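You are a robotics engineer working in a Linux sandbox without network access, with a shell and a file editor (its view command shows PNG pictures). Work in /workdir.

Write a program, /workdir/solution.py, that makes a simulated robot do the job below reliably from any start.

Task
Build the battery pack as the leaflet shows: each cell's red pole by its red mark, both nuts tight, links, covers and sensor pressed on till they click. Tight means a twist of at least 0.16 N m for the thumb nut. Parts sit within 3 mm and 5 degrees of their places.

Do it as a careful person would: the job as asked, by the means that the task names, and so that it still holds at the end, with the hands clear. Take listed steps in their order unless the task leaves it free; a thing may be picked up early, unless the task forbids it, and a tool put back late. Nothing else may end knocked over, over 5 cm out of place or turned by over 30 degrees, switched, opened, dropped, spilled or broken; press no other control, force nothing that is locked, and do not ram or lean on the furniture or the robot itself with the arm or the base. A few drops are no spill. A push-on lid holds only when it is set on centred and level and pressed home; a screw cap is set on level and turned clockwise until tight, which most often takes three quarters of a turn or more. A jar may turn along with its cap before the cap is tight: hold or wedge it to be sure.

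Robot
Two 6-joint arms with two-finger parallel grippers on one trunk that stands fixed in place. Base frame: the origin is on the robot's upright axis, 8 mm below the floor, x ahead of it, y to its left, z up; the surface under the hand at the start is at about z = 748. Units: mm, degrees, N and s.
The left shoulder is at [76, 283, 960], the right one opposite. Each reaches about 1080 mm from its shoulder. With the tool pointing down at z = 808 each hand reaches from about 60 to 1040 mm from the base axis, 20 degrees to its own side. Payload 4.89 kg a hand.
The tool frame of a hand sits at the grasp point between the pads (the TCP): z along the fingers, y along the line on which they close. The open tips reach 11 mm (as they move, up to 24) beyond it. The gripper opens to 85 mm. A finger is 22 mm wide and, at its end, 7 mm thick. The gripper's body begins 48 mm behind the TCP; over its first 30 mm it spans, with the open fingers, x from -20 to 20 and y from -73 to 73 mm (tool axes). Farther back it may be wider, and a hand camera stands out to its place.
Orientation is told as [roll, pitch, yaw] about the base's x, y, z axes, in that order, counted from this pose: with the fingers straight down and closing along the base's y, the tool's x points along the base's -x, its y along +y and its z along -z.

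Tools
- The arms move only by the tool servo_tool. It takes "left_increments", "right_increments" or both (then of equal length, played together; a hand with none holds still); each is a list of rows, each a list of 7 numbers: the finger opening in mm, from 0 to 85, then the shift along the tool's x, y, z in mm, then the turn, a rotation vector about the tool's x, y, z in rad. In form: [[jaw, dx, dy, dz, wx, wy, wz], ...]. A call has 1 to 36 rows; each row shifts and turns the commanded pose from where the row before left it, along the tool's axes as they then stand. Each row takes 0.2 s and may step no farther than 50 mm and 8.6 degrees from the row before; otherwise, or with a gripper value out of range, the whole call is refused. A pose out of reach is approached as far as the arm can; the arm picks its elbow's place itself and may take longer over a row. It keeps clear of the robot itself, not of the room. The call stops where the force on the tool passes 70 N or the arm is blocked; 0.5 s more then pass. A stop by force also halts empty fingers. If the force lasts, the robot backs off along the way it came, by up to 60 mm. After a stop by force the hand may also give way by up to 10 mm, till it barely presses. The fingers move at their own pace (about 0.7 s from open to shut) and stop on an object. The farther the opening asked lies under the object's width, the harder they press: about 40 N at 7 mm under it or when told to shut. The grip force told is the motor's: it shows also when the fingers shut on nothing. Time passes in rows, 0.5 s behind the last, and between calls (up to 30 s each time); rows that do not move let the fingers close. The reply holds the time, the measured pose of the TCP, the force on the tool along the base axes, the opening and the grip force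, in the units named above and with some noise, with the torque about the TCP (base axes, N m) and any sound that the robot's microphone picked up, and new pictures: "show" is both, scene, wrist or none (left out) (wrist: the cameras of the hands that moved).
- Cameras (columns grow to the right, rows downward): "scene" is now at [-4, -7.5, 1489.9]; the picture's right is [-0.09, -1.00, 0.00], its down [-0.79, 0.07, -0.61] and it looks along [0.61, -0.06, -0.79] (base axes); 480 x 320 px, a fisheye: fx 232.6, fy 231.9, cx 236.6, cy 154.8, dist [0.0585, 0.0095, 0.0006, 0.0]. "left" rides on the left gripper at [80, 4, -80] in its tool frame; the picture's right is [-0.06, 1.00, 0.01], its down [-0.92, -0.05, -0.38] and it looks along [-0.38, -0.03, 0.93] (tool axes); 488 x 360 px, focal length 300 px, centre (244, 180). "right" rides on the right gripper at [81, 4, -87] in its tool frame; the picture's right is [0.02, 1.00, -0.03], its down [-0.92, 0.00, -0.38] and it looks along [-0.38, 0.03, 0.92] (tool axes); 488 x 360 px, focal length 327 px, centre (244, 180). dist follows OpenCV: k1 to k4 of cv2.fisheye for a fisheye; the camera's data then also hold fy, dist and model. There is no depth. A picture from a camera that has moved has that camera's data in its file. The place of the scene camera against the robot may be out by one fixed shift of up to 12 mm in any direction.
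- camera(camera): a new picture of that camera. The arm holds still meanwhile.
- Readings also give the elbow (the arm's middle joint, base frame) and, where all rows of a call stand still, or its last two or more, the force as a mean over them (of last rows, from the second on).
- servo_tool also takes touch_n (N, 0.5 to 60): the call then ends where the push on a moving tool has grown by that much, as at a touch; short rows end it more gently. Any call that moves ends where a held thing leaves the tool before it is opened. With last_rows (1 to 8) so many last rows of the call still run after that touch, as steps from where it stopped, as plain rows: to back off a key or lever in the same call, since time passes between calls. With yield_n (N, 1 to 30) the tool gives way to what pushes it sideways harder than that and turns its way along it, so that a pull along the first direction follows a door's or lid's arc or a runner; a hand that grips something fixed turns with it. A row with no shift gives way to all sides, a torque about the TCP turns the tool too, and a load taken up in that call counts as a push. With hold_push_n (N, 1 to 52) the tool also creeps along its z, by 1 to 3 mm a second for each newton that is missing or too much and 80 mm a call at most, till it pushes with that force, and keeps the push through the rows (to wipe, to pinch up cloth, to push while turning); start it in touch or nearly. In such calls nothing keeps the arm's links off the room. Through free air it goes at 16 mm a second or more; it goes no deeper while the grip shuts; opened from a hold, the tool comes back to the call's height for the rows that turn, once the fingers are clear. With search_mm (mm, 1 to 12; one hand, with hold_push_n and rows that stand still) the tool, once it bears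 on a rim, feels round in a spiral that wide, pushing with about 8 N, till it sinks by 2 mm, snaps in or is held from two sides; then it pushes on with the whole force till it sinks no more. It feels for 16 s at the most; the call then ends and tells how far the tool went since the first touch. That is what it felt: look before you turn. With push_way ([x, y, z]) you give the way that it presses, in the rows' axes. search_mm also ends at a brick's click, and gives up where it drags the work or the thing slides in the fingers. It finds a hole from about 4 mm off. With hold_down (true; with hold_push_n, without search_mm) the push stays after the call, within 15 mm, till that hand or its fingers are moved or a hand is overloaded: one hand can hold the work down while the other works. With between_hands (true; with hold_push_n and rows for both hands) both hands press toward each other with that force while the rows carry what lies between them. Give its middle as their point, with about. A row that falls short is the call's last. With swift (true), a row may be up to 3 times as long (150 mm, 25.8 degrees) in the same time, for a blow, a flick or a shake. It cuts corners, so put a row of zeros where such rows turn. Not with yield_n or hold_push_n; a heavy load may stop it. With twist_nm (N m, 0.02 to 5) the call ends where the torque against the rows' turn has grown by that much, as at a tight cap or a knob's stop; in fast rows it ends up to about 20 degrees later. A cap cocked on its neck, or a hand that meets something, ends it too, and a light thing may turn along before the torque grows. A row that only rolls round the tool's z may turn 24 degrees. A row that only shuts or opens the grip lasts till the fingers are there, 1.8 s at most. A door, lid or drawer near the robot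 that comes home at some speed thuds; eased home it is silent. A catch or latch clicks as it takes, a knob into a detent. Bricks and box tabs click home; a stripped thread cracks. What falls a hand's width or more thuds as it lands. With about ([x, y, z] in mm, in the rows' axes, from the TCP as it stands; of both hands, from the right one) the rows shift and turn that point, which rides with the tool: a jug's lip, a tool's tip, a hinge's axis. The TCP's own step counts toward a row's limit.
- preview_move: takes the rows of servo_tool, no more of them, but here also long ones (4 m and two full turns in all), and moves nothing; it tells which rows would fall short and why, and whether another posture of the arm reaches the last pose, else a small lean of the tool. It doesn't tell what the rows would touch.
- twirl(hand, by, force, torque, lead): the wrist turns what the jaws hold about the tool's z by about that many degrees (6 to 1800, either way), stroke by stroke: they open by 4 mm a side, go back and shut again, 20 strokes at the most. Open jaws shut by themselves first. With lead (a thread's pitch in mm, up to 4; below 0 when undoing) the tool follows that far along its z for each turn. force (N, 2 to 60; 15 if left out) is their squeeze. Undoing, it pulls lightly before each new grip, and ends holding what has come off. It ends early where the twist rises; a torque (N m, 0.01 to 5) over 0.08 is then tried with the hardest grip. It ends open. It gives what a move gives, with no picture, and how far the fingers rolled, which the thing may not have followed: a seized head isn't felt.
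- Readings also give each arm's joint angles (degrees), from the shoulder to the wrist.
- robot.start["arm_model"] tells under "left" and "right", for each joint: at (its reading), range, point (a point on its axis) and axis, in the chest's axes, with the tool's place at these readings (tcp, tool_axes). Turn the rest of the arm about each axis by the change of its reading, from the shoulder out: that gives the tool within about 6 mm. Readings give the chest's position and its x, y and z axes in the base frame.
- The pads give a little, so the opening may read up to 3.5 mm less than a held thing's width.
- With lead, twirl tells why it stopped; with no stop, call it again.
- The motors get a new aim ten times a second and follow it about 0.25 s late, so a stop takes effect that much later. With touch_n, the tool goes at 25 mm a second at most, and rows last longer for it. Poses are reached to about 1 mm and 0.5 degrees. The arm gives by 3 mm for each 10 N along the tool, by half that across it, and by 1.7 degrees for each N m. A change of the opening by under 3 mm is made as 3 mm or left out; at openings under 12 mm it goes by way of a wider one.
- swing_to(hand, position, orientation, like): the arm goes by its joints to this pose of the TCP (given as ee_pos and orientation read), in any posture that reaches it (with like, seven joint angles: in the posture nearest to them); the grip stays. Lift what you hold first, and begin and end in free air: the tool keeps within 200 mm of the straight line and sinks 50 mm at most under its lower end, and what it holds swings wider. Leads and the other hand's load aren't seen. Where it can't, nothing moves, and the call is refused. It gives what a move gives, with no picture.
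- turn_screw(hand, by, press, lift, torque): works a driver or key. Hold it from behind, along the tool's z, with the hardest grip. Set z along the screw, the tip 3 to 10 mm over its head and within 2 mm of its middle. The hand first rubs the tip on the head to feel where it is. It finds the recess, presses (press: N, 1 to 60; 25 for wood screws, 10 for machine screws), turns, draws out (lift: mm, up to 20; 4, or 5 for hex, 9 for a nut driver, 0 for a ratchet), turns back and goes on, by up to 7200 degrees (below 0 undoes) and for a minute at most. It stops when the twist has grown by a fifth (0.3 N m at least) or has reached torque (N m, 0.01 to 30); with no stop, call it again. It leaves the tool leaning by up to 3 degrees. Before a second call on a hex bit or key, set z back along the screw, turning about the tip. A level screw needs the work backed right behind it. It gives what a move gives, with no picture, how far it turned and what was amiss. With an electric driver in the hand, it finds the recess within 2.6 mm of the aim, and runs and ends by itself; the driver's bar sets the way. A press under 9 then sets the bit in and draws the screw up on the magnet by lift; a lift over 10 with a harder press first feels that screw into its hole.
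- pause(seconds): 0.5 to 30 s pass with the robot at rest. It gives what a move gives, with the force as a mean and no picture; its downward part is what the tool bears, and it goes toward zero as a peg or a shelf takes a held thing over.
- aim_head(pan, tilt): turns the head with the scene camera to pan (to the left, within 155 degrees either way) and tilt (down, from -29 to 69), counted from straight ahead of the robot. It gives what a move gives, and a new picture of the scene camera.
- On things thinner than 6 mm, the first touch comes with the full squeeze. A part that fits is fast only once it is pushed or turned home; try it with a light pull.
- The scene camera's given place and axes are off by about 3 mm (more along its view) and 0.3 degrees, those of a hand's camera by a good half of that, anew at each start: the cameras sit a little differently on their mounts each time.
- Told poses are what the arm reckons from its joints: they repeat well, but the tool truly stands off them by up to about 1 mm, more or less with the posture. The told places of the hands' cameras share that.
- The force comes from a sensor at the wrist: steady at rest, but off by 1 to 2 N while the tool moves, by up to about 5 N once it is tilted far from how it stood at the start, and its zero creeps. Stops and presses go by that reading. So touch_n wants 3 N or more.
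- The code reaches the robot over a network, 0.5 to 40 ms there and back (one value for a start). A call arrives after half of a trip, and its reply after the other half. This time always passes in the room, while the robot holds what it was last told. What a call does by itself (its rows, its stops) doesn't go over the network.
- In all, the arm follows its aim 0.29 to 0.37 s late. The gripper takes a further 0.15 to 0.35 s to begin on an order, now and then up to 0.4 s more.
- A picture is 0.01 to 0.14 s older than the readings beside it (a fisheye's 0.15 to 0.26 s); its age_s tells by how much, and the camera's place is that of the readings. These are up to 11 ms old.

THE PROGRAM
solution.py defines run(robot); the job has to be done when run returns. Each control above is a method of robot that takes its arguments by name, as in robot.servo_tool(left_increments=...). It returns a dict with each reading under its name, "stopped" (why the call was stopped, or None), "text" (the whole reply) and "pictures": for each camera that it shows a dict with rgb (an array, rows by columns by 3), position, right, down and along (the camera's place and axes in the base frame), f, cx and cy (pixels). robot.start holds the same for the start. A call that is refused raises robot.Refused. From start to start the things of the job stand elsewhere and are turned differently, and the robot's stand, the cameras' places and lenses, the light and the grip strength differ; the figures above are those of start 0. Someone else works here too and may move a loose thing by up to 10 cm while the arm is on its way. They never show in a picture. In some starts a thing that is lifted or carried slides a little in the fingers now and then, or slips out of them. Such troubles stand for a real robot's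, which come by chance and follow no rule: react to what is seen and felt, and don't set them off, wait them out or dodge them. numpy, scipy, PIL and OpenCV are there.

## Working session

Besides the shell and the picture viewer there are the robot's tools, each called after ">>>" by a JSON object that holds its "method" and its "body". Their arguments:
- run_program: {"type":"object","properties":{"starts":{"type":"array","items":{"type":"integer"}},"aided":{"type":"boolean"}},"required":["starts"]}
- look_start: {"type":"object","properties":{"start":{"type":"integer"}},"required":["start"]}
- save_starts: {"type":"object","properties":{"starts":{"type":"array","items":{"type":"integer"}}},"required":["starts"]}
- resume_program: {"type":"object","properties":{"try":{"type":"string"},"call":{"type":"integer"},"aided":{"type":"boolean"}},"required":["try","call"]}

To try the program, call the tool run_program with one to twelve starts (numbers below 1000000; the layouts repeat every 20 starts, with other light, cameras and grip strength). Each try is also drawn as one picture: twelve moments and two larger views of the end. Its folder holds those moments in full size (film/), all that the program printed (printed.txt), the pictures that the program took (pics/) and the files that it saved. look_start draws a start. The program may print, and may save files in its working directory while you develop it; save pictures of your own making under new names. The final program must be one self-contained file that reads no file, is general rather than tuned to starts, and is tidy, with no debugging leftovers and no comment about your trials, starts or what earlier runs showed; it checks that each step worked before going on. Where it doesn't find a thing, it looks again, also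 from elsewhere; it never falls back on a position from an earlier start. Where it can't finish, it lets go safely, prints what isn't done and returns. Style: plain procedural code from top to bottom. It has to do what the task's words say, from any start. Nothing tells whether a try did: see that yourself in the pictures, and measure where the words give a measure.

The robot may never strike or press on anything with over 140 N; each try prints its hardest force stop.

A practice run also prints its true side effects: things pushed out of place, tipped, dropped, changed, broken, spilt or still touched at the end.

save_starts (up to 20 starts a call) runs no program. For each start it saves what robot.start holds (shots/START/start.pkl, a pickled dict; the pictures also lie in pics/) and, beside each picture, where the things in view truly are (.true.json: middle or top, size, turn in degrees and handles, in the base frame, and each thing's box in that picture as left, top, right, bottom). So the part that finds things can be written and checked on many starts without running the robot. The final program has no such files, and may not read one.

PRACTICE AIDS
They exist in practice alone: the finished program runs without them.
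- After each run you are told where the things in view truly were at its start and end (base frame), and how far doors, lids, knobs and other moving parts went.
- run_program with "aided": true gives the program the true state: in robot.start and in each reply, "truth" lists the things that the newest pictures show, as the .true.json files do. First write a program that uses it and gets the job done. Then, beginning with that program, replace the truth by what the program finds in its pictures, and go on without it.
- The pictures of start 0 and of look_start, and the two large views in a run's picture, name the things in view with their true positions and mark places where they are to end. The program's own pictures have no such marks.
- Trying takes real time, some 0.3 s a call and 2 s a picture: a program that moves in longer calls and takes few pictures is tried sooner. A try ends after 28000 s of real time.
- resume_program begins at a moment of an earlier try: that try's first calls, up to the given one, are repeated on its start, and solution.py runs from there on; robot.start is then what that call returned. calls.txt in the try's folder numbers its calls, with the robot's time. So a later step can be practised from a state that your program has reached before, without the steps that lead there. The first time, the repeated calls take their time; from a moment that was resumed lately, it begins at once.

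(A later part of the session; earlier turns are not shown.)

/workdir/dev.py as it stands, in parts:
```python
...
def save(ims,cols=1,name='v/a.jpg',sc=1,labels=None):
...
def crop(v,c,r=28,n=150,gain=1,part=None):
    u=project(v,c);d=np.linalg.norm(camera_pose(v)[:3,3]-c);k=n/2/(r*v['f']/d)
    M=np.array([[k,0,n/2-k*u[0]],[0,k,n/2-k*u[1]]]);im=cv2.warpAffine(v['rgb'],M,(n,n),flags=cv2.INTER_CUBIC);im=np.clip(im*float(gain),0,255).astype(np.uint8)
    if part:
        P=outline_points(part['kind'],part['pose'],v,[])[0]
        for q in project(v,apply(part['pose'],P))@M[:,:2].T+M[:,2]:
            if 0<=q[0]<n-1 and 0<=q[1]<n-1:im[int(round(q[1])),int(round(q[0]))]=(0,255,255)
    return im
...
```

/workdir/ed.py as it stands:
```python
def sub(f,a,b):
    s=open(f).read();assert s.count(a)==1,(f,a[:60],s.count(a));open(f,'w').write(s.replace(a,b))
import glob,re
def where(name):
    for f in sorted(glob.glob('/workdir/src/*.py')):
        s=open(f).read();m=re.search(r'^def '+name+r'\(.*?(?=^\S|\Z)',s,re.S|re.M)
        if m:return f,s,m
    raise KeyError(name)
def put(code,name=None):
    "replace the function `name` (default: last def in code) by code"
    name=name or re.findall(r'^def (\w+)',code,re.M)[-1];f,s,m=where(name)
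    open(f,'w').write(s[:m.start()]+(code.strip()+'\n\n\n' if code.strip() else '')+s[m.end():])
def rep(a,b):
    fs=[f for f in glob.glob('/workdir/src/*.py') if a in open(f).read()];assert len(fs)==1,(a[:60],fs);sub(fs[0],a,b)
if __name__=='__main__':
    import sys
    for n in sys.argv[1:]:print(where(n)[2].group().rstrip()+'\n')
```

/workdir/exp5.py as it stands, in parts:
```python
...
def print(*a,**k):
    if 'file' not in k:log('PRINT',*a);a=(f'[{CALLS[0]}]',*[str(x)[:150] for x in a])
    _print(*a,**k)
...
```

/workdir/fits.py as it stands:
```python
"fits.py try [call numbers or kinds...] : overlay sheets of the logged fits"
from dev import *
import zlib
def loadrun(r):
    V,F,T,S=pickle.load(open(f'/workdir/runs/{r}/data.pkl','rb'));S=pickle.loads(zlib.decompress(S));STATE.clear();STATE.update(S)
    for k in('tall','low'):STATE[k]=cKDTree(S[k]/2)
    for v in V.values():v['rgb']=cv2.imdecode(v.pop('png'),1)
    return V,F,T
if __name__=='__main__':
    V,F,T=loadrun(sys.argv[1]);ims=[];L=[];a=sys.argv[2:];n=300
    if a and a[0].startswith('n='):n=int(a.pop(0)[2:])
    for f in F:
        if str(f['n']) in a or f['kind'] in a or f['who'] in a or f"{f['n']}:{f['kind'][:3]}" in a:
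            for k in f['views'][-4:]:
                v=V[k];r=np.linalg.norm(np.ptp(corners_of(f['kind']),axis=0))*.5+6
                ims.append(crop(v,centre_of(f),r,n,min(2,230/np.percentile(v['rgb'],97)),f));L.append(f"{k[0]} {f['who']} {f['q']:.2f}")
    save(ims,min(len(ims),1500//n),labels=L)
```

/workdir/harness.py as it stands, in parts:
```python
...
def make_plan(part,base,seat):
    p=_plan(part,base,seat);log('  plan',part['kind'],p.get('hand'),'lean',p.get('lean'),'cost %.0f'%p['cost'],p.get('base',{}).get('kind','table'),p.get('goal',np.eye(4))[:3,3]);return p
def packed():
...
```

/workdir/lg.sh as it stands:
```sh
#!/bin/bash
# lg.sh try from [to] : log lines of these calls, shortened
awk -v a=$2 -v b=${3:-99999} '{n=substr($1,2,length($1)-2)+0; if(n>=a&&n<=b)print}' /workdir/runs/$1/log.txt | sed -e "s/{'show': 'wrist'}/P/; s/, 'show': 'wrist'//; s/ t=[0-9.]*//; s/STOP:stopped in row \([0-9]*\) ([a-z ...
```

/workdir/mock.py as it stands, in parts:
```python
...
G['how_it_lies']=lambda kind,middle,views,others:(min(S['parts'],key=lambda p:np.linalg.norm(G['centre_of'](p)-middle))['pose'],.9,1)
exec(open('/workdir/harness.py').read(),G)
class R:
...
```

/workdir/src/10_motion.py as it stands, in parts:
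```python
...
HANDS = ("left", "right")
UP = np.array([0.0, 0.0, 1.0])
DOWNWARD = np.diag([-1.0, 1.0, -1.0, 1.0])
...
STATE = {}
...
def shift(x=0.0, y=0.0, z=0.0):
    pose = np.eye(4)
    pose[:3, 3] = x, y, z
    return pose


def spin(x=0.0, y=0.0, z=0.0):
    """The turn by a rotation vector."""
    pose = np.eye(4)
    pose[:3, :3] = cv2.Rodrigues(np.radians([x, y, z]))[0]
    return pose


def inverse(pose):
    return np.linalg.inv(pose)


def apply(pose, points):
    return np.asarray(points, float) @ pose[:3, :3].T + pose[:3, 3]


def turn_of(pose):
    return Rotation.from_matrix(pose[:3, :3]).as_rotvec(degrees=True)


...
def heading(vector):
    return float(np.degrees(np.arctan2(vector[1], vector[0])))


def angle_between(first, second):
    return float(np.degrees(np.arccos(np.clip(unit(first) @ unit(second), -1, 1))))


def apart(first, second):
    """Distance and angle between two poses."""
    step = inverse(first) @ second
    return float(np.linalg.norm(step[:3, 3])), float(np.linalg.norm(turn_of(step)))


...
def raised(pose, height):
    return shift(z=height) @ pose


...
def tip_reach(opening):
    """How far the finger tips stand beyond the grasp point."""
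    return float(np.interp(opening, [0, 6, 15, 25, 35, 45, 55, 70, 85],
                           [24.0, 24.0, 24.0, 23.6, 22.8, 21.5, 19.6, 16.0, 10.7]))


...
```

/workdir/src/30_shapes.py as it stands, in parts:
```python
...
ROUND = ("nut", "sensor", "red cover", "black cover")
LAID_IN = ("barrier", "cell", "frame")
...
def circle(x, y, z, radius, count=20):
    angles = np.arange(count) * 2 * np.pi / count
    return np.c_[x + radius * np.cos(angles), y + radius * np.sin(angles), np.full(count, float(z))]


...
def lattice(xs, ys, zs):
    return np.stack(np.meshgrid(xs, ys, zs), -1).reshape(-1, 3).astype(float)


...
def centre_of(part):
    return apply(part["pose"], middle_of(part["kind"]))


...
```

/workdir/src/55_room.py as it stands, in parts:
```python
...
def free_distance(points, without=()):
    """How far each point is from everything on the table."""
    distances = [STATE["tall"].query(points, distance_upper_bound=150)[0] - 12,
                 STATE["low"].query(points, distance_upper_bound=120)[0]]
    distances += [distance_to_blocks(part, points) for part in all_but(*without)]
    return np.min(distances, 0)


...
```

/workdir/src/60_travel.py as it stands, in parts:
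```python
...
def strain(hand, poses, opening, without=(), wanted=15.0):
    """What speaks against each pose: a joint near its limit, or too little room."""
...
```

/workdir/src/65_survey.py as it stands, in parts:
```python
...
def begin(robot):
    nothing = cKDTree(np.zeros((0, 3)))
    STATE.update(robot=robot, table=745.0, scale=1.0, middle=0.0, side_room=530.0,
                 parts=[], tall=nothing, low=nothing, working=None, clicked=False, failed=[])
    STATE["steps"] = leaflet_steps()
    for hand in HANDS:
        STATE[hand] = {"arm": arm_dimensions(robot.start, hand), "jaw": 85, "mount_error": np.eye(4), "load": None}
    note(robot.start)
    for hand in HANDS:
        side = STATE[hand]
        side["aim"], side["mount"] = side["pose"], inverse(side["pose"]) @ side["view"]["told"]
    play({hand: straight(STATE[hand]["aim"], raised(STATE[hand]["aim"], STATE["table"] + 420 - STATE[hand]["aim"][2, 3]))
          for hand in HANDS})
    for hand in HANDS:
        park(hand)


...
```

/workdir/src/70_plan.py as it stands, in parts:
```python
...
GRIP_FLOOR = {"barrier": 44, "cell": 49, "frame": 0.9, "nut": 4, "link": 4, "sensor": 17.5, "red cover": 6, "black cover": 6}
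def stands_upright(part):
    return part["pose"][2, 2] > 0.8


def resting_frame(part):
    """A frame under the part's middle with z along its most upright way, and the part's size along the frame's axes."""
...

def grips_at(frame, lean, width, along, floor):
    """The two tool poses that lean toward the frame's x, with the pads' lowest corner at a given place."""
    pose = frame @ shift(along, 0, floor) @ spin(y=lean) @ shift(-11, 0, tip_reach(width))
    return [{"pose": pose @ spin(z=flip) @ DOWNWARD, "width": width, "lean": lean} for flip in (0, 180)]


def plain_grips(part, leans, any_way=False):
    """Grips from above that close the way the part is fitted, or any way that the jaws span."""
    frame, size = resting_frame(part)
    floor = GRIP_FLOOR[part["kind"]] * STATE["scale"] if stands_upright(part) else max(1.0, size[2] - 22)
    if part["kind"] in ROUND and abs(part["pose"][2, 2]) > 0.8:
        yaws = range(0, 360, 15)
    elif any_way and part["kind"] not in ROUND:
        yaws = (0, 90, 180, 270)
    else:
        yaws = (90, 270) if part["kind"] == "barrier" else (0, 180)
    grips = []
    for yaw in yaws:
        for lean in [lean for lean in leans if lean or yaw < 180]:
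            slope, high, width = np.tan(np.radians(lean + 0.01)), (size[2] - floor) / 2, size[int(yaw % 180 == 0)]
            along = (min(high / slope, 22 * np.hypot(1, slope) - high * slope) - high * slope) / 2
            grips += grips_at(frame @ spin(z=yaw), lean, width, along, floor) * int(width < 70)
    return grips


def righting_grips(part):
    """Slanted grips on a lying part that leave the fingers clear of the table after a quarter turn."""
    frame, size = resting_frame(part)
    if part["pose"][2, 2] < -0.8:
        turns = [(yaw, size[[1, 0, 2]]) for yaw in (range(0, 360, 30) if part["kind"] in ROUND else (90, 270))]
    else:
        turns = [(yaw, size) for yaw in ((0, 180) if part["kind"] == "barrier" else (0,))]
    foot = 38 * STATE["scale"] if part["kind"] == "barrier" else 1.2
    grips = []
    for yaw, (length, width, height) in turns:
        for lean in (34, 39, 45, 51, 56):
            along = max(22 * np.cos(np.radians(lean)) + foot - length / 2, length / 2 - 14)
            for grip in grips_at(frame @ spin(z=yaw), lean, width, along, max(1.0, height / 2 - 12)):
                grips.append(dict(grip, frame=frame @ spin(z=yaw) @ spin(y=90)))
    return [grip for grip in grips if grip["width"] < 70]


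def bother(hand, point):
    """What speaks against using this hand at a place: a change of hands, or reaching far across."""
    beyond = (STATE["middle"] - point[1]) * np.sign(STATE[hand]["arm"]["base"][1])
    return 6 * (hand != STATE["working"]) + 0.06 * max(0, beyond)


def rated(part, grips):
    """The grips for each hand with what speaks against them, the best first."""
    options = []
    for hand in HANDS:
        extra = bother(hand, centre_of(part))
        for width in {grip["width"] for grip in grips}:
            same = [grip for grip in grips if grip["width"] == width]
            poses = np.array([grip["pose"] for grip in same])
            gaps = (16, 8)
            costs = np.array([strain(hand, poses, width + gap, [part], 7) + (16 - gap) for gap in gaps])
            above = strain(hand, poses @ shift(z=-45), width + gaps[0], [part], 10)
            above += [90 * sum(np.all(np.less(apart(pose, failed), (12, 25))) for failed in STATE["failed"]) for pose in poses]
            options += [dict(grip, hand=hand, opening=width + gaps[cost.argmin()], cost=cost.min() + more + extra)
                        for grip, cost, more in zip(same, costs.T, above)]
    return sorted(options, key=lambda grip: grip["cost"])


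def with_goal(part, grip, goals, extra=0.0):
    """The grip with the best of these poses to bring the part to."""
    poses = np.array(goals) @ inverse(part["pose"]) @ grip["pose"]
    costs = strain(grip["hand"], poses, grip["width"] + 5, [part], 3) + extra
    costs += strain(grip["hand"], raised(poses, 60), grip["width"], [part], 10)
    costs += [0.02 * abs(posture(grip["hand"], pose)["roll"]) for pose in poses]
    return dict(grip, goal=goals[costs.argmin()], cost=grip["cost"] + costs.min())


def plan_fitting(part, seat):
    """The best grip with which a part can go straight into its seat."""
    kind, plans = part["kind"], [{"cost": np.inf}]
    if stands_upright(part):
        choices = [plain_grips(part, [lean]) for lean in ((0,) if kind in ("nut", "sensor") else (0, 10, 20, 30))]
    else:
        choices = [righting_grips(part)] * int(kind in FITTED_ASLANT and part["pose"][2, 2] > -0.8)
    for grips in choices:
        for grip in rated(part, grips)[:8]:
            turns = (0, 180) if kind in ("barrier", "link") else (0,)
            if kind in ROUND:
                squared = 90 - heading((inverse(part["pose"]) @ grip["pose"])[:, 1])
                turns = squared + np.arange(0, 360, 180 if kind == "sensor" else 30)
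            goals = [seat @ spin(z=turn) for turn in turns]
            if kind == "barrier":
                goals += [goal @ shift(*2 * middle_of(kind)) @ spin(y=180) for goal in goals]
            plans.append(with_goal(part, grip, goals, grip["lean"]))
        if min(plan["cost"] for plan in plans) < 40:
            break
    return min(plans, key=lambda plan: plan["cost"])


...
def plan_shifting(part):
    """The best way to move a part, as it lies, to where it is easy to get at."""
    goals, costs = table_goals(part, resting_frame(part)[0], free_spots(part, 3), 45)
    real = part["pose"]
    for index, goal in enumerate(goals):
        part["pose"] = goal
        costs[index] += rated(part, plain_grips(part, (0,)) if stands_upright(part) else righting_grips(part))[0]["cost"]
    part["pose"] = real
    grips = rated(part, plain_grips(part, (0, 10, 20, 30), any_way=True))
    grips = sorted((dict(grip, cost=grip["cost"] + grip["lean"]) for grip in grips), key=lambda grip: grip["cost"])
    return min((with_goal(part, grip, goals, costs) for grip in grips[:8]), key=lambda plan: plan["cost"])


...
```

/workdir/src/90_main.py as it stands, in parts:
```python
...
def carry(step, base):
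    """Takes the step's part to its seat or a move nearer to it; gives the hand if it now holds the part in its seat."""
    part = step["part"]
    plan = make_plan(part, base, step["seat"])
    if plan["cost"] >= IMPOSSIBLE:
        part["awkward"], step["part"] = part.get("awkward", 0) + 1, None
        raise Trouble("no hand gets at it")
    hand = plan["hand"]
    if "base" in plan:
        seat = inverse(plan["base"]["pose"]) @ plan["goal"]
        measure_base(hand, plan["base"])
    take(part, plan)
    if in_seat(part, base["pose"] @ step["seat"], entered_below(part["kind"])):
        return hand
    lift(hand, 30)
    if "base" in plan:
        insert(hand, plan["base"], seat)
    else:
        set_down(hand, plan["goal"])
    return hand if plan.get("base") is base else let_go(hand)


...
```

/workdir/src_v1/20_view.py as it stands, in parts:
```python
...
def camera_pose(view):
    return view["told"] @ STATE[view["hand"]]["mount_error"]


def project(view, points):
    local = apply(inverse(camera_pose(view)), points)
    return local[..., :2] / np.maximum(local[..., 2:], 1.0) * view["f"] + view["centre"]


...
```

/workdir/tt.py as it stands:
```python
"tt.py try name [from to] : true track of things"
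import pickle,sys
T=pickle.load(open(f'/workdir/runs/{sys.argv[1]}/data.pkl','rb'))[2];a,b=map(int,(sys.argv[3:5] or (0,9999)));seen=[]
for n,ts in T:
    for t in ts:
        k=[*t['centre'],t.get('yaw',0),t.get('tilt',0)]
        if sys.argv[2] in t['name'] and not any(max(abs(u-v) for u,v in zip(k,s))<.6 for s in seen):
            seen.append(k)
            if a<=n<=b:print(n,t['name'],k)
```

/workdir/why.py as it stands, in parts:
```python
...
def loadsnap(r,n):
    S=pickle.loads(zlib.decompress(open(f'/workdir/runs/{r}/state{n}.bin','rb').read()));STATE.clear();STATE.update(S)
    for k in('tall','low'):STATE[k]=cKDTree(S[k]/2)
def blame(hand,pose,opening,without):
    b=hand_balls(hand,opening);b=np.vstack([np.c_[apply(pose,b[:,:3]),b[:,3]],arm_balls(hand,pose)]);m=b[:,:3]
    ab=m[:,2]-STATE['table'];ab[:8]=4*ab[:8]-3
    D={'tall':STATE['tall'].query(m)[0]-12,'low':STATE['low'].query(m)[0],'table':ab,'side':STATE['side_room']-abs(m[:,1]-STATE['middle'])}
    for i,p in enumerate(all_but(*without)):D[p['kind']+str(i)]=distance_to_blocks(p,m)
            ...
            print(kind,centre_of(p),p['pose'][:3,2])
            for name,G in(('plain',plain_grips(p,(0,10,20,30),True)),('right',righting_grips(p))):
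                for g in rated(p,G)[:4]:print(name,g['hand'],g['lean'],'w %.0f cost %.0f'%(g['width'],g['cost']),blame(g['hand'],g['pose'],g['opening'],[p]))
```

```bash
cd /workdir && export OMP_NUM_THREADS=1 OPENBLAS_NUM_THREADS=1; grep -E "(where|lies) [a-z ]+ on_edge 0\.[345]" runs/029*/log.txt | grep -v "start11.*cell" | sed 's/runs.029_//; s/.log.txt//; s/  */ /g' | cut -c1-125; grep "new link" runs/029_start6/log.txt | head -1; python tt.py 029_start6 "cell link" 0 380 | cut -c1-80
```

```text
start10:[41] where barrier on_edge 0.40 moved [ 0.67 -0.16 -0.94] at [819.55 231.05 746.18] yaw -86.5 tilt 0.3
start10:[41] lies barrier on_edge 0.40 lead 0.16 at [819.68 230.77 746.19] z axis [0. 0. 1.]
start10:[43] where barrier on_edge 0.42 moved [ 0.6 -0.19 -0.87] at [819.48 231.03 746.25] yaw -86.8 tilt 0.2
start10:[43] lies barrier on_edge 0.42 lead 0.15 at [819.5 230.79 746.26] z axis [0. 0. 1.]
start10:[56] where barrier on_edge 0.51 moved [ 0.6 -0.13 -0.62] at [816.93 273.55 746.28] yaw 93.3 tilt 0.2
start10:[72] where barrier on_edge 0.43 moved [ 0.79 -0.25 -1.06] at [814.54 316.06 745.71] yaw 93.4 tilt 0.5
start10:[72] lies barrier on_edge 0.40 lead 0.19 at [813.34 317.27 749. ] z axis [0. 0. 1.]
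start10:[74] where barrier on_edge 0.49 moved [ 0.64 -0.16 -0.67] at [814.39 316.15 746.1 ] yaw 93.3 tilt 0.4
start10:[74] lies barrier on_edge 0.48 lead 0.22 at [814.47 315.74 746.12] z axis [0. 0. 1.]
start10:[544] where black cover on_edge 0.45 moved [-1.1 -0.45 -0.65] at [710.56 32.12 825.34] yaw -86.3 tilt 0.0
start10:[544] lies black cover on_edge 0.40 lead 0.01 at [708.82 46.46 836.81] z axis [ 0.1 -0.99 0. ]
start10:[546] where black cover on_edge 0.52 moved [-1.19 -0.47 -0.46] at [710.47 32.1 825.54] yaw -86.1 tilt 0.0
start6:[40] where barrier on_edge 0.55 moved [ 0.63 -2.06 2.47] at [854.64 222.92 750.77] yaw 85.6 tilt 3.5
start6:[50] where barrier on_edge 0.44 moved [ 0.75 -2.72 -5.67] at [856.18 225.12 757.37] yaw 85.8 tilt 3.3
start6:[52] where barrier on_edge 0.42 moved [-1.43 3.75 -6. ] at [854. 231.59 757.05] yaw 85.7 tilt 2.7
start6:[379] lies link on_edge 0.33 lead 0.02 at [ 887.35 -281.44 759.48] z axis [ 0.87 -0.33 0.37]
start6:[382] lies link on_edge 0.32 lead 0.12 at [ 892.47 -288.23 745.48] z axis [0. 0. 1.]
start7:[41] where barrier on_edge 0.57 moved [ 1.08 -1.31 0.72] at [762.52 311.96 736.26] yaw 93.3 tilt 1.7
start7:[70] where barrier on_edge 0.58 moved [1.27 1.73 0.66] at [757.6 395.58 735.79] yaw 93.3 tilt 1.9
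[24]   new link [824 -45 751]1.65 [ 928 -346  753]1.44 [ 746 -311  753]1.43 [ 836 -145  767]0.78
1 cell link [928.0, -343.0, 753.0, -60.0, 90]
1 cell link [823.0, -42.0, 753.0, -63.0, 90]
1 cell link [747.0, -309.0, 753.0, -158.0, 90]
343 cell link [822.0, -42.0, 753.0, -64.0, 90]
344 cell link [822.0, -43.0, 783.0, -64.0, 90]
345 cell link [601.0, 35.0, 784.0, -135.0, 90]
346 cell link [601.0, 35.0, 760.0, -135.0, 90]
347 cell link [601.0, 35.0, 753.0, -135.0, 90]
348 cell link [604.0, 31.0, 754.0, -134.0, 90]
349 cell link [604.0, 32.0, 809.0, -133.0, 90]
350 cell link [561.0, 22.0, 823.0, 139.0, 95]
351 cell link [652.0, 47.0, 815.0, -56.0, 84]
352 cell link [513.0, 10.0, 1029.0, 169.0, 92]
353 cell link [625.0, -54.0, 1029.0, -101.0, 91]
354 cell link [688.0, 60.0, 1029.0, -11.0, 92]
355 cell link [589.0, 86.0, 1029.0, 120.0, 91]
356 cell link [575.0, 123.0, 1029.0, 79.0, 92]
357 cell link [360.0, -125.0, 821.0, 141.0, 70]
358 cell link [444.0, -38.0, 830.0, -25.0, 80]
360 cell link [381.0, -352.0, 1163.0, -178.0, 91]
362 cell link [381.0, -351.0, 1163.0, -178.0, 91]
371 cell link [872.0, -232.0, 927.0, -41.0, 97]
372 cell link [909.0, -297.0, 755.0, 151.0, 0]
```

```bash
cd /workdir && export OMP_NUM_THREADS=1 OPENBLAS_NUM_THREADS=1; W=150 ./lg.sh 029_start6 338 378 | grep -v "park" | awk 'NR<16 || !/look_from/ || /heard/'; python - <<'EOF'
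from fits import *
V,F,T=loadrun('029_start6')
ks=[k for k in V if k[0] in(345,349,350,371,372,376)]
save([V[k]['rgb'] for k in ks],3,labels=ks)
EOF
```

```text
[338] look_round>look_from>travel r 36 [792.8,-37.0,907.1] F [0.1,-0.4,0.3] T [0.04,0.02,0.02] w 85.3 0.0 
[339] look_round>look_from>travel r 12 P [819.6,-21.9,820.9] F [0.3,-0.5,0.4] T [0.08,0.05,0.0] w 85.3 0.0 
[340] look_round>look_from>travel r 27 P [809.0,-64.1,820.6] F [-0.3,1.3,-1.9] T [-0.13,-0.13,-0.03] w 85.3 0.0 
[340] lies link on_edge 0.83 lead 0.53 at [829.51 -38.61 752.84] z axis [-0.89 -0.45 0. ]
[340] plan link right lean 0 cost 37 table [605.59 29.52 753.58]
[341] carry>take>travel r 23 P [822.3,-42.2,803.1] F [0.1,0.6,-0.4] T [-0.1,0.01,0.02] w 31.7 0.0 
[341] fit take link on_edge 0.90 moved [-0.07 -0.12 0. ] [-0. -0. -0.06] at [829.44 -38.74 752.84] yaw -63.3 tilt 90.0
[342] carry>take r 10 {'touch_n': 4} [822.5,-42.5,771.1] F [0.4,0.7,-0.4] T [-0.1,0.06,0.03] w 31.7 0.1 
[343] take>set_jaws r 2 [822.5,-42.4,771.2] F [0.8,0.6,-0.6] T [-0.1,0.11,0.02] w 16.1 70.1 
[344] carry>lift r 8 {'touch_n': 5} [822.3,-42.5,801.2] F [0.4,0.1,-1.2] T [-0.02,0.08,0.01] w 16.1 70.4 
[345] carry>set_down>travel r 25 P [599.9,34.7,801.7] F [0.6,0.2,-0.1] T [-0.05,0.09,0.02] w 16.1 71.1 
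[345] fit hold link on_edge 0.68 moved [-0. 0.08 -0.64 0. -0.15 0.1 ] at [605.56 29.21 784.01]
[346] carry>set_down r 8 {'touch_n': 4} [600.0,34.9,777.7] F [0.4,0.2,-0.3] T [-0.04,0.05,0.01] w 16.1 70.6 
[347] carry>set_down r 15 {'touch_n': 3} [600.0,34.9,771.3] F [0.4,0.4,0.2] T [-0.06,0.05,0.01] w 16.1 70.6 TOUCH 10
[348] let_go>set_jaws r 2 [600.0,34.9,771.3] F [0.4,0.1,-0.3] T [-0.03,0.05,0.02] w 24.4 0.0 
[349] carry>let_go r 7 P [600.3,35.0,826.1] F [0.3,0.4,-1.1] T [-0.08,0.05,0.01] w 24.4 0.1 
[349] === snapshot link
[351] where link on_edge 0.00 moved [-0. 0. -0.] at [605.66 29.41 753.61] yaw -135.1 tilt 90.2
[351] lies link on_edge 0.00 lead 0.02 at [600.08 35.01 747.1 ] z axis [0. 0. 1.]
[356] new link [407 -81 772]0.92 [749 169 839]0.75 [465 183 837]0.74 [ 452 -102 840]0.65 [ 735 -113 838]0.65
[359] lies link on_edge 0.13 lead 0.12 at [413.03 -75.27 772.35] z axis [-1. 0.06 0. ]
[363] lies link on_edge 0.10 lead 0.08 at [753.11 179.92 840.17] z axis [-0.9 -0.44 0. ]
[365] lies link on_edge 0.00 lead 0.02 at [465.26 183.03 747.1 ] z axis [0. 0. 1.]
[369] new link [ 832 -244 857]1.63 [ 847 -259 839]1.62 [ 874 -285 811]1.46 [907 -98 849]1.33 [ 742 -302 761]1.24
[372] look_round>look_from>travel r 36 P [815.9,-229.7,928.2] F [0.8,0.4,-0.2] T [-0.07,0.12,-0.01] w 84.8 0.1 heard: thud
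[372] lies link on_edge 0.10 lead 0.02 at [ 833.49 -235.63 854.01] z axis [ 0.75 -0.66 0. ]
[374] lies link on_edge 0.21 lead 0.13 at [ 853.2 -240.72 843.48] z axis [ 0.14 -0.99 0.08]
[377] lies link on_edge 0.20 lead 0.00 at [ 843.42 -253.02 843.37] z axis [-0.72 -0.31 0.62]
```

View /workdir/v/a.jpg

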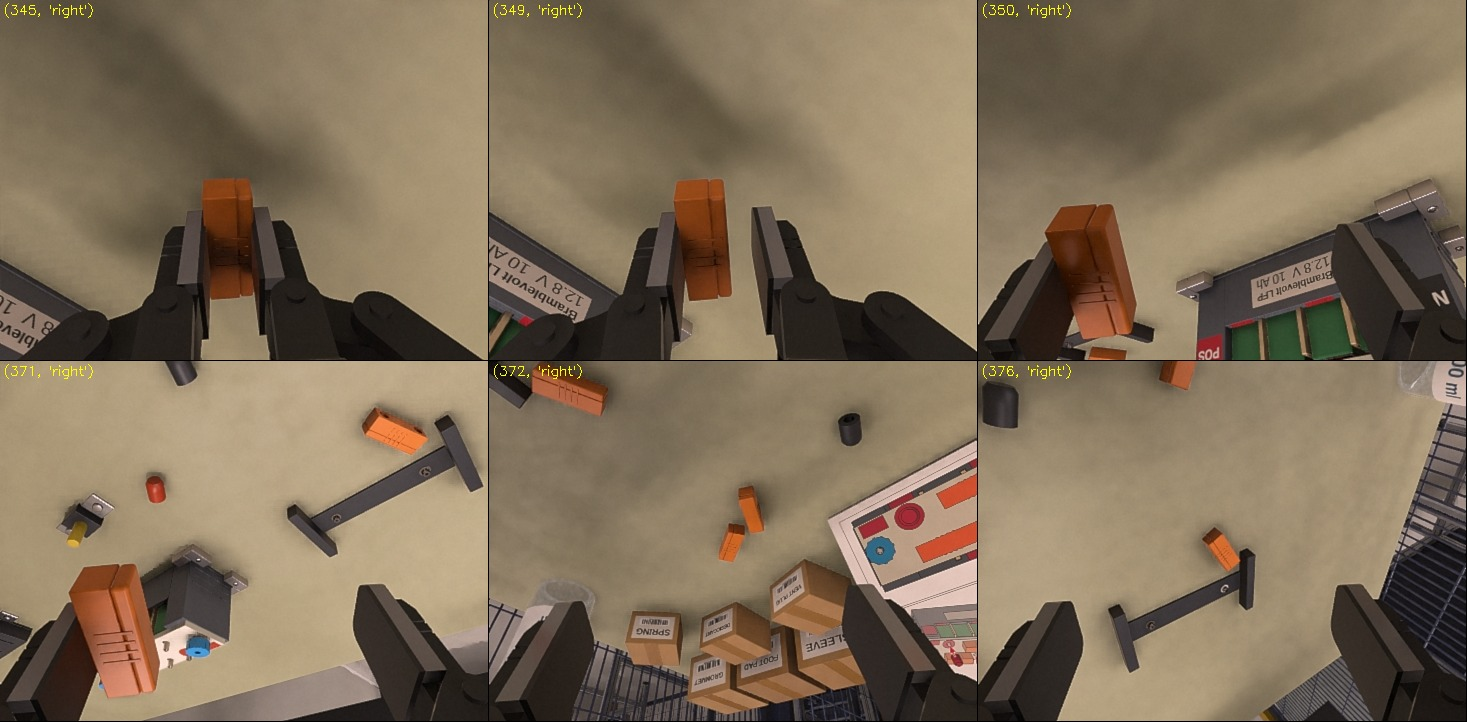

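```bash
cd /workdir && export OMP_NUM_THREADS=1 OPENBLAS_NUM_THREADS=1
cat t14.py; cat t9.py; sed -n 40,80p dev.py; ls runs | grep "^01[123]" | tr '\n' ' '
```

```text
import dev
from dev import *
from multiprocessing import Pool
import os
def prep(n):
    V,T=load2(n);f=f'v/st{n}.pkl'
    if not os.path.exists(f):
        old=STATE['parts'];dev.survey=lambda:[v for v in V if v['tag']=='survey'];STATE['tall']=STATE['low']=cKDTree(np.zeros((0,3)));take_stock()
        for p in STATE['parts'][1:]:
            if 'key' in SHAPES[p['kind']] or p['kind']=='holder':continue
            vs=[v for v in V if v['tag']==p['kind'] and np.linalg.norm(centre_of(old[v['part']])-centre_of(p))<15]
            if vs:p['pose']=how_it_lies(p['kind'],centre_of(p),vs,[])[0]
        pickle.dump(STATE,open(f,'wb'))
    STATE.update(pickle.load(open(f,'rb')));STATE['bench']=cv2.convexHull(np.array([centre_of(p)[:2] for p in STATE['parts']],np.float32))
SE={'barrier':(0,0,FLOOR),'cell':(BAYS[0],0,FLOOR),'frame':(0,0,DECK),'nut':(STUD,0,LID),'link':(0,-ROW,LID),'red cover':(BAYS[3],-ROW,LID),'black cover':(BAYS[0],-ROW,LID),'sensor':(0,ROW,LID)}
def mp(p,seat):
    try:return make_plan(p,STATE['case'],inverse(STATE['case']['pose'])@seat)
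    except Trouble:return dict(hand='left',lean=-1,cost=9999)
def job(n):
    cv2.setNumThreads(1);prep(n);o=[];t=time.time()
    for k in SE:
        for p in [p for p in STATE['parts'] if p['kind']==k]:
            seat=STATE['case']['pose']@shift(*np.array(SE[k])*STATE['scale'])
            a=mp(p,seat);s=f"{k[:3]} {a['hand'][0]}{a['lean']}:{a['cost']:.0f}{a.get('base',{}).get('kind','T')[0]}"
            STATE['working']=a['hand'];o.append(s);STATE['parts']=all_but(p)
    print(n,round(time.time()-t),' | '.join(o))
Pool(2).map(job,[0,3,8,14,19,6])
import dev
from dev import *
from multiprocessing import Pool
def job(n):
    cv2.setNumThreads(1)
    V,T=load2(n);dev.survey=lambda:[v for v in V if v['tag']=='survey'];STATE['tall']=STATE['low']=cKDTree(np.zeros((0,3)));take_stock()
    print(n,[(p['kind'],int(d)) for p in STATE['parts'][1:] if p['kind']!='holder' and (d:=min(np.linalg.norm((centre_of(p)-t['centre'])[:2]) for t in T if t['name']==NAME[p['kind']]))>7],[round(p['score'],1) for p in STATE['parts'][1:]])
    return roommap(T)
L=[0,3,8,14,19,6];save(Pool(2).map(job,L),3,labels=L)
    V,T,S,C=pickle.load(open(f'/workdir/runs/{run}_start{n}/data.pkl','rb'));STATE.clear();STATE.update(S)
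    if run=='013':STATE['table']-=1.1;STATE['case']['pose'][2,3]-=1.1
    return V,T
def crop(v,c,r=28,n=150,gain=1,part=None):
    u=project(v,c);d=np.linalg.norm(camera_pose(v)[:3,3]-c);k=n/2/(r*v['f']/d)
    M=np.array([[k,0,n/2-k*u[0]],[0,k,n/2-k*u[1]]]);im=cv2.warpAffine(v['rgb'],M,(n,n),flags=cv2.INTER_CUBIC);im=np.clip(im*float(gain),0,255).astype(np.uint8)
    if part:
        P=outline_points(part['kind'],part['pose'],v,[])[0]
        for q in project(v,apply(part['pose'],P))@M[:,:2].T+M[:,2]:
            if 0<=q[0]<n-1 and 0<=q[1]<n-1:im[int(round(q[1])),int(round(q[0]))]=(0,255,255)
    return im
def roommap(T=()):
    b=np.zeros((317,567,3),np.uint8)
    for key in('low','tall'):
        p=STATE[key].data;p=p[np.argsort(p[:,2])];ij=((p[:,:2]-WORK_AREA[0])/3).round().astype(int)
        col=cv2.applyColorMap(((p[:,2:]-STATE['table'])/340*255).astype(np.uint8),cv2.COLORMAP_JET)[:,0,::-1]
        for q,c in zip(ij,col):cv2.circle(b,(int(q[1]),int(q[0])),2*(key=='tall'),c.tolist() if key=='tall' else (90,90,90),-1)
    for p in STATE['parts']:cv2.polylines(b,[cv2.convexHull(((apply(p['pose'],corners_of(p['kind']))[:,:2]-WORK_AREA[0])/3)[:,::-1].astype(np.int32))],True,(255,0,255))
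    for t in T:
        if t['size'][2]>120:cv2.polylines(b,[((cv2.boxPoints((t['centre'][:2],t['size'][:2],t['yaw']))-WORK_AREA[0])/3)[:,::-1].astype(np.int32)],True,(255,255,255))
    return b[::-1,::-1]
011_start0 011_start1 011_start10 011_start11 011_start2 011_start3 011_start4 011_start5 011_start6 011_start7 011_start8 011_start9 012_start12 012_start13 012_start14 012_start15 012_start16 012_start17 012_start18 012_start19 013_start0 013_start14 013_start19 013_start3 013_start6 013_start8 
```

```bash
cd /workdir && export OMP_NUM_THREADS=1 OPENBLAS_NUM_THREADS=1; cp -r src src_v2; cat > e.py <<'EOF'
from ed import *
put('''
def grips_at(frame, lean, width, along, floor):
    """The two tool poses that lean toward the frame's x, with the pads' lowest corner at a given place."""
    pose = frame @ shift(along, 0, floor) @ spin(y=lean) @ shift(-11, 0, tip_reach(width))
    return [{"pose": pose @ spin(z=flip) @ DOWNWARD, "width": width, "span": width, "askew": np.eye(4), "fuss": 0.0}
            for flip in (0, 180) if width < 70]
''')
put('''
def plain_grips(part, leans, any_way=False):
    """Grips from above that close the way the part is fitted, or any way that the jaws span."""
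    kind, (frame, size) = part["kind"], resting_frame(part)
    floor = GRIP_FLOOR[kind] * STATE["scale"] if stands_upright(part) else max(1.0, size[2] - 22)
    if kind in ROUND and abs(part["pose"][2, 2]) > 0.8:
        yaws = range(0, 360, 15)
    elif any_way and kind not in ROUND:
        yaws = (0, 90, 180, 270)
    else:
        yaws = (90, 270) if kind == "barrier" else (0, 180)
    grips = []
    for yaw in yaws:
        for lean in [lean for lean in leans if lean or yaw < 180]:
            slope, high, width = np.tan(np.radians(lean + 0.01)), (size[2] - floor) / 2, size[int(yaw % 180 == 0)]
            along = (min(high / slope, 22 * np.hypot(1, slope) - high * slope) - high * slope) / 2
            for aside in (0, -25, 25, -50, 50) if kind == "frame" else (0,):
                grips += [dict(grip, fuss=lean + 0.3 * abs(aside))
                          for grip in grips_at(frame @ spin(z=yaw), lean, width, along + aside, floor)]
    return grips


def rough_grips(part):
    """Grips that are off the middle, leaning or askew: good enough to move a part out of a tight place."""
    frame, size = resting_frame(part)
    dice, height, grips = np.random.default_rng(part.get("awkward", 0)), size[2], []
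    for _ in range(2500):
        yaw = dice.choice(range(0, 360, 5 if part["kind"] in ROUND and abs(part["pose"][2, 2]) > 0.8 else 90))
        length, width = size[:2] if yaw % 180 == 0 else size[1::-1]
        along, floor = dice.uniform((-length / 2, max(1, height - 24)), (length / 2 + 16, max(1, height / 2 - 3, height - 14)))
        lean, tilt, twist = dice.uniform(0, 55), dice.choice((-12, 0, 12)), dice.choice((-20, 0, 20))
        for grip in grips_at(np.eye(4), lean, width, along, floor):
            pad = apply(grip["pose"], lattice(np.arange(-10.5, 11), 0, tip_reach(width) - np.arange(0.5, 30)))
            touched = pad[(np.abs(pad[:, 0]) < length / 2) & (pad[:, 2] < height)]
            if len(touched) > min(80, 9 * height) and (length > 30 or touched[:, 0].min() < -2 and touched[:, 0].max() > 2):
                pivot = frame @ spin(z=yaw) @ shift(*touched.mean(0))
                askew = pivot @ spin(z=twist) @ spin(x=tilt) @ inverse(pivot)
                grips.append(dict(grip, pose=askew @ frame @ spin(z=yaw) @ grip["pose"], askew=askew, span=width + 0.25 * abs(twist),
                                  fuss=20 + 0.3 * lean + abs(tilt) + 0.5 * abs(twist) + 0.5 * abs(touched[:, 0].mean())))
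    return grips
''','plain_grips')
rep('''    return [grip for grip in grips if grip["width"] < 70]''','''    return grips''')
put('''
def rated(part, grips):
    """The best of the grips, each with a hand and what speaks against it, the best first."""
    options = []
    for hand in HANDS:
        extra = bother(hand, centre_of(part))
        for span in {grip["span"] for grip in grips}:
            same, gaps = [grip for grip in grips if grip["span"] == span], (16, 8)
            costs = np.array([strain(hand, [grip["pose"] for grip in same], span + gap, [part], 7) + (16 - gap) for gap in gaps])
            options += [dict(grip, hand=hand, opening=span + gaps[cost.argmin()], cost=cost.min() + grip["fuss"] + extra)
                        for grip, cost in zip(same, costs.T)]
    options = sorted(options, key=lambda grip: grip["cost"])[:60]
    for grip in options:
        pose = grip["pose"]
        grip["hold"] = inverse(pose) @ grip["askew"] @ part["pose"]
        grip["on_socket"] = part["kind"] not in LAID_IN and abs(grip["hold"][1, 2]) > 0.7
        grip["cost"] += strain(grip["hand"], [pose @ shift(z=-45), raised(pose, 30)], grip["opening"], [part], 10).max()
        misses = [apart(pose @ shift(z=20), failed @ shift(z=20)) for failed in STATE["failed"]]
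        grip["cost"] += 60 * grip["on_socket"] + sum(45 + 45 * (angle < 25) for distance, angle in misses if distance < 12)
    return sorted(options, key=lambda grip: grip["cost"])
''')
rep('''    poses = np.array(goals) @ inverse(part["pose"]) @ grip["pose"]
    costs = strain(grip["hand"], poses, grip["width"] + 5''','''    poses = np.array(goals) @ inverse(grip["hold"])
    costs = strain(grip["hand"], poses, grip["width"] + 5''')
rep('''squared = 90 - heading((inverse(part["pose"]) @ grip["pose"])[:, 1])''','''squared = 90 - heading(grip["hold"][1])''')
rep('''plans.append(with_goal(part, grip, goals, grip["lean"]))''','''plans.append(with_goal(part, grip, goals, 0 if stands_upright(part) else 45))''')
rep('''        poses = np.array(goals) @ inverse(part["pose"]) @ grip["pose"]
        costs = costs + strain''','''        poses = np.array(goals) @ inverse(grip["hold"])
        costs = costs + strain''')
rep('''    grips = sorted((dict(grip, cost=grip["cost"] + grip["lean"]) for grip in grips), key=lambda grip: grip["cost"])
''','''    if grips[0]["cost"] > 100:
        grips = grips[:3] + rated(part, rough_grips(part))
''')
rep('''distance_upper_bound=150)[0] - 12,''','''distance_upper_bound=150)[0] - STATE["margin"],''')
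rep('''parts=[], tall=nothing, low=nothing,''','''parts=[], tall=nothing, low=nothing, margin=12,''')
rep('''    part = step["part"]
    plan = make_plan''','''    part = step["part"]
    STATE["margin"] = max(-9, 12 - 7 * part.get("awkward", 0))
    plan = make_plan''')
sub('harness.py',"'lean',p.get('lean')","'lean %.0f'%angle_between(p.get('pose',DOWNWARD)[:3,2],-UP),'fuss %.0f'%p.get('fuss',0)")
sub('why.py',"STATE.update(S)","STATE.update({'margin':12},**S) if 'margin' not in S else STATE.update(S)")
sub('why.py',"g['lean']","'lean %.0f'%angle_between(g['pose'][:3,2],-UP),turn_of(g['askew']).round()")
sub('why.py',"('right',righting_grips(p))","('right',righting_grips(p)),('rough',rough_grips(p))")
sub('why.py',"[:4]","[:2]")
EOF
python e.py; time python why.py 029_start2 463 | grep -v ^right; time python why.py 029_start9 402| grep -v ^right; python why.py 029_start6 479| grep -v ^right
```

```text
red cover [ 809.75 -447.13  755.03] [ 0.96 -0.26  0.  ]
plain right lean 30 [0. 0. 0.] w 16 cost 1358 ('slack 30', [(-8.4, 'tall', 48), (10.4, 'table', 8)])
plain right lean 20 [0. 0. 0.] w 16 cost 1382 ('slack 75', [(-10.2, 'tall', 49), (10.5, 'table', 8)])
rough right lean 51 [-0.  0. -0.] w 20 cost 96 ('slack 55', [(9.0, 'tall', 48), (12.0, 'table', 8)])
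rough right lean 50 [-0.  0. -0.] w 20 cost 97 ('slack 60', [(12.1, 'table', 8), (12.1, 'tall', 48)])
link [ 957.79 -323.08  752.48] [-0.99  0.13  0.  ]
plain right lean 10 [0. 0. 0.] w 43 cost 2131 ('slack -29', [(-40.0, 'tall', 54), (5.6, 'low', 0)])
plain right lean 0 [0. 0. 0.] w 43 cost 2135 ('slack -43', [(-31.8, 'tall', 28), (5.7, 'low', 7)])
rough right lean 3 [ -0.   0. -20.] w 43 cost 2085 ('slack 1', [(-29.4, 'tall', 36), (6.5, 'low', 5)])
rough right lean 3 [ -0.   0. -20.] w 43 cost 2085 ('slack 1', [(-29.4, 'tall', 28), (6.5, 'low', 2)])
link [779.2   15.62 768.3 ] [ 0.91  0.42 -0.  ]
plain right lean 20 [0. 0. 0.] w 13 cost 2133 ('slack -20', [(-4.5, 'case0', 22), (-2.1, 'barrier7', 7)])
plain right lean 1 [0. 0. 0.] w 13 cost 2161 ('slack -55', [(-11.7, 'frame16', 16), (-9.3, 'cell1', 16)])
rough left lean 9 [  0.  -0. -20.] w 13 cost 40 ('slack 54', [(7.9, 'case0', 7), (14.2, 'frame16', 26)])
rough left lean 9 [  0.  -0. -20.] w 13 cost 40 ('slack 26', [(7.9, 'case0', 0), (14.2, 'frame16', 16)])
real	0m2.867s
user	0m2.813s
sys	0m0.040s

real	0m2.114s
user	0m2.096s
sys	0m0.020s
```

```bash
cd /workdir && export OMP_NUM_THREADS=1 OPENBLAS_NUM_THREADS=1; python - <<'EOF'
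from fits import *
V,F,T=loadrun('029_start9')
c=np.array([958,-323,753.]);ims=[];L=[]
ks=[k for k in V if k[0] in(20,21,23,24,396,397,399)][:6]
for k in ks:
    v=V[k];im=crop(v,c+[0,0,30],150,490);d=np.linalg.norm(camera_pose(v)[:3,3]-c-[0,0,30]);kk=245/(150*v['f']/d);u=project(v,c+[0,0,30])
    for x in range(880,1061,20):
        for y in range(-440,-219,20):
            q=((project(v,[x,y,STATE['table']])-u)*kk+245).astype(int);cv2.circle(im,tuple(q.tolist()),2 if x%100==0 and y%100==0 else 0,(0,0,255),-1)
    ims.append(im)
save(ims,3,labels=ks)
print(STATE['right']['arm'])
EOF
```

```text
{'base': array([  60., -420.,  960.]), 'upper': np.float64(425.00074869953534), 'fore': np.float64(392.05580728837754), 'side': np.float64(134.10651000000001), 'wrist': np.float64(99.96918000000001), 'tool': np.float64(242.02733999999995)}
```

View /workdir/v/a.jpg

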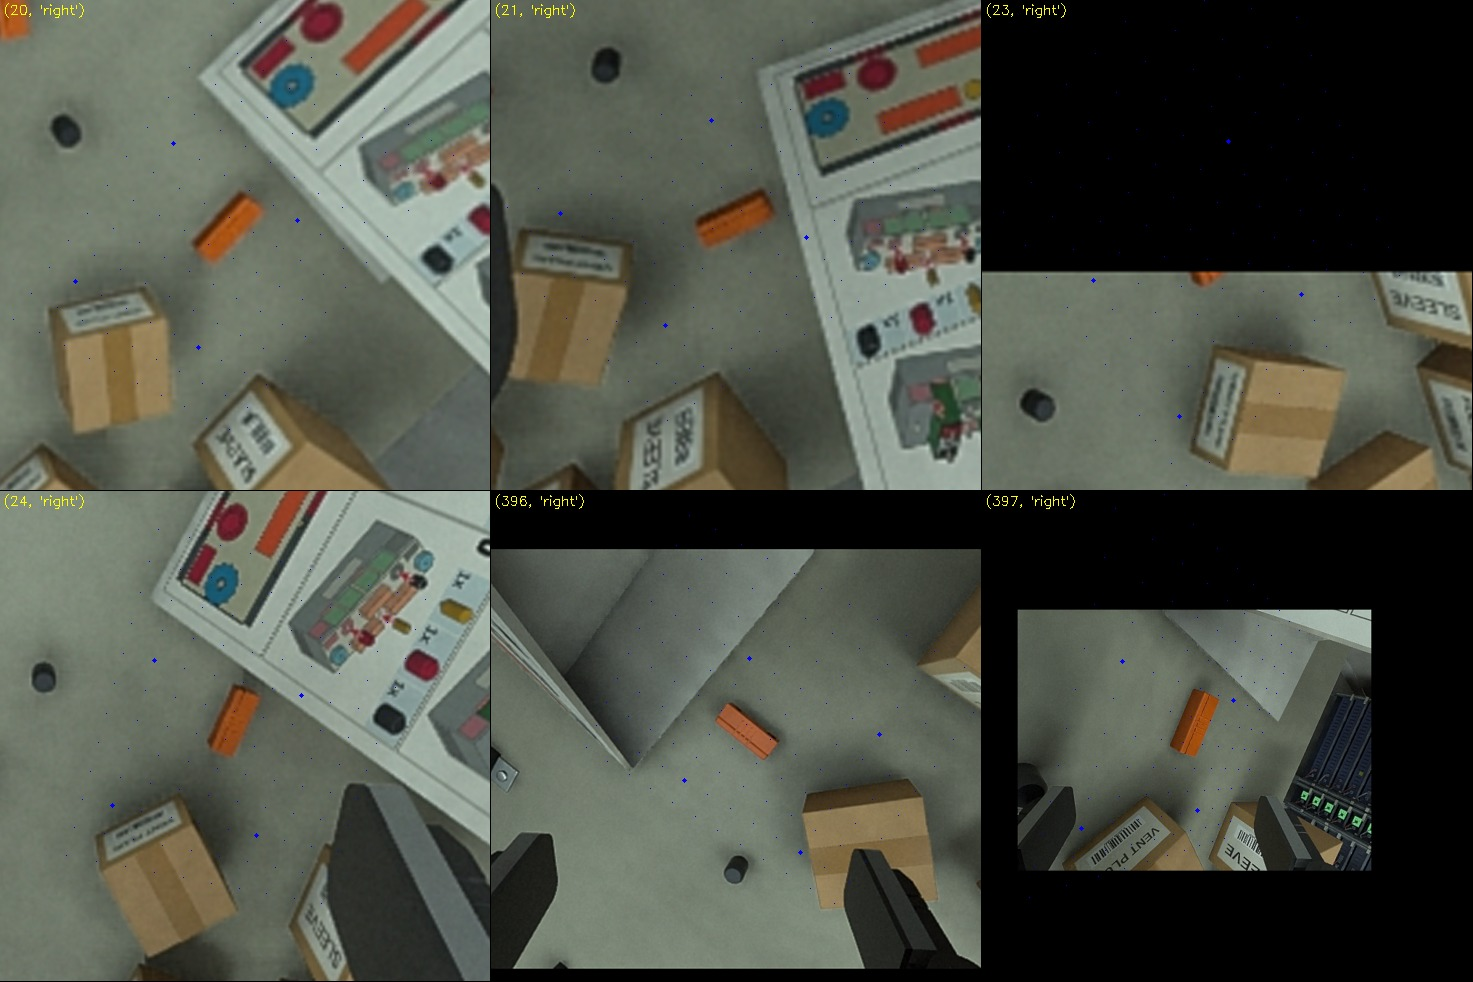

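```bash
cd /workdir && export OMP_NUM_THREADS=1 OPENBLAS_NUM_THREADS=1; python - <<'EOF'
from why import *
loadsnap('029_start9',402)
p=[p for p in STATE['parts'] if p['kind']=='link' and not p.get('fitted')][0]
T=STATE['tall'].data
for z in range(780,900,24):
    P=T[(abs(T[:,2]-z)<1)&(T[:,1]>-330)&(T[:,1]<-230)&(T[:,0]<1000)];print(z,[(int(y),int(P[P[:,1]==y][:,0].min())) for y in np.unique(P[:,1])])
for m in(12,5,-2,-9):
    STATE['margin']=m
    for g in rated(p,rough_grips(p))[:3]:print(m,g['hand'],'lean %.0f'%angle_between(g['pose'][:3,2],-UP),g['pose'][:3,0],turn_of(g['askew']).round(),'w %.0f cost %.0f'%(g['width'],g['cost']),blame(g['hand'],g['pose'],g['opening'],[p]))
EOF
```

```text
780 [(-300, 996), (-288, 924), (-276, 900), (-264, 900), (-252, 900), (-240, 900)]
804 [(-300, 996), (-288, 936), (-276, 912), (-264, 912), (-252, 912), (-240, 912)]
828 [(-300, 996), (-288, 948), (-276, 924), (-264, 924), (-252, 924), (-240, 936)]
852 [(-300, 996), (-288, 948), (-276, 936), (-264, 936), (-252, 936), (-240, 948)]
876 [(-300, 996), (-288, 948), (-276, 948), (-264, 948), (-252, 948), (-240, 948)]
12 right lean 3 [-0.88  0.46  0.05] [ -0.   0. -20.] w 43 cost 2085 ('slack 1', [(-29.4, 'tall', 36), (6.5, 'low', 5)])
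12 right lean 3 [ 0.88 -0.46 -0.05] [ -0.   0. -20.] w 43 cost 2085 ('slack 1', [(-29.4, 'tall', 28), (6.5, 'low', 2)])
12 right lean 9 [0.97 0.21 0.15] [ 0. -0. 20.] w 43 cost 2089 ('slack -3', [(-30.2, 'tall', 28), (5.4, 'low', 7)])
5 right lean 3 [-0.88  0.46  0.05] [ -0.   0. -20.] w 43 cost 2085 ('slack 1', [(-29.4, 'tall', 36), (6.5, 'low', 5)])
5 right lean 3 [ 0.88 -0.46 -0.05] [ -0.   0. -20.] w 43 cost 2085 ('slack 1', [(-29.4, 'tall', 28), (6.5, 'low', 2)])
5 right lean 9 [0.97 0.21 0.15] [ 0. -0. 20.] w 43 cost 2089 ('slack -3', [(-30.2, 'tall', 28), (5.4, 'low', 7)])
-2 right lean 3 [-0.88  0.46  0.05] [ -0.   0. -20.] w 43 cost 2085 ('slack 1', [(-29.4, 'tall', 36), (6.5, 'low', 5)])
-2 right lean 3 [ 0.88 -0.46 -0.05] [ -0.   0. -20.] w 43 cost 2085 ('slack 1', [(-29.4, 'tall', 28), (6.5, 'low', 2)])
-2 right lean 9 [0.97 0.21 0.15] [ 0. -0. 20.] w 43 cost 2089 ('slack -3', [(-30.2, 'tall', 28), (5.4, 'low', 7)])
-9 right lean 35 [-0.8  -0.18 -0.57] [ 0. -0. 20.] w 43 cost 76 ('slack 147', [(-17.2, 'tall', 26), (3.6, 'low', 2)])
-9 right lean 27 [-0.87 -0.19 -0.45] [ 0. -0. 20.] w 43 cost 79 ('slack 130', [(-18.0, 'tall', 26), (3.7, 'low', 1)])
-9 right lean 27 [-0.87 -0.19 -0.46] [ 0. -0. 20.] w 43 cost 80 ('slack 128', [(-18.3, 'tall', 26), (4.1, 'low', 1)])
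```

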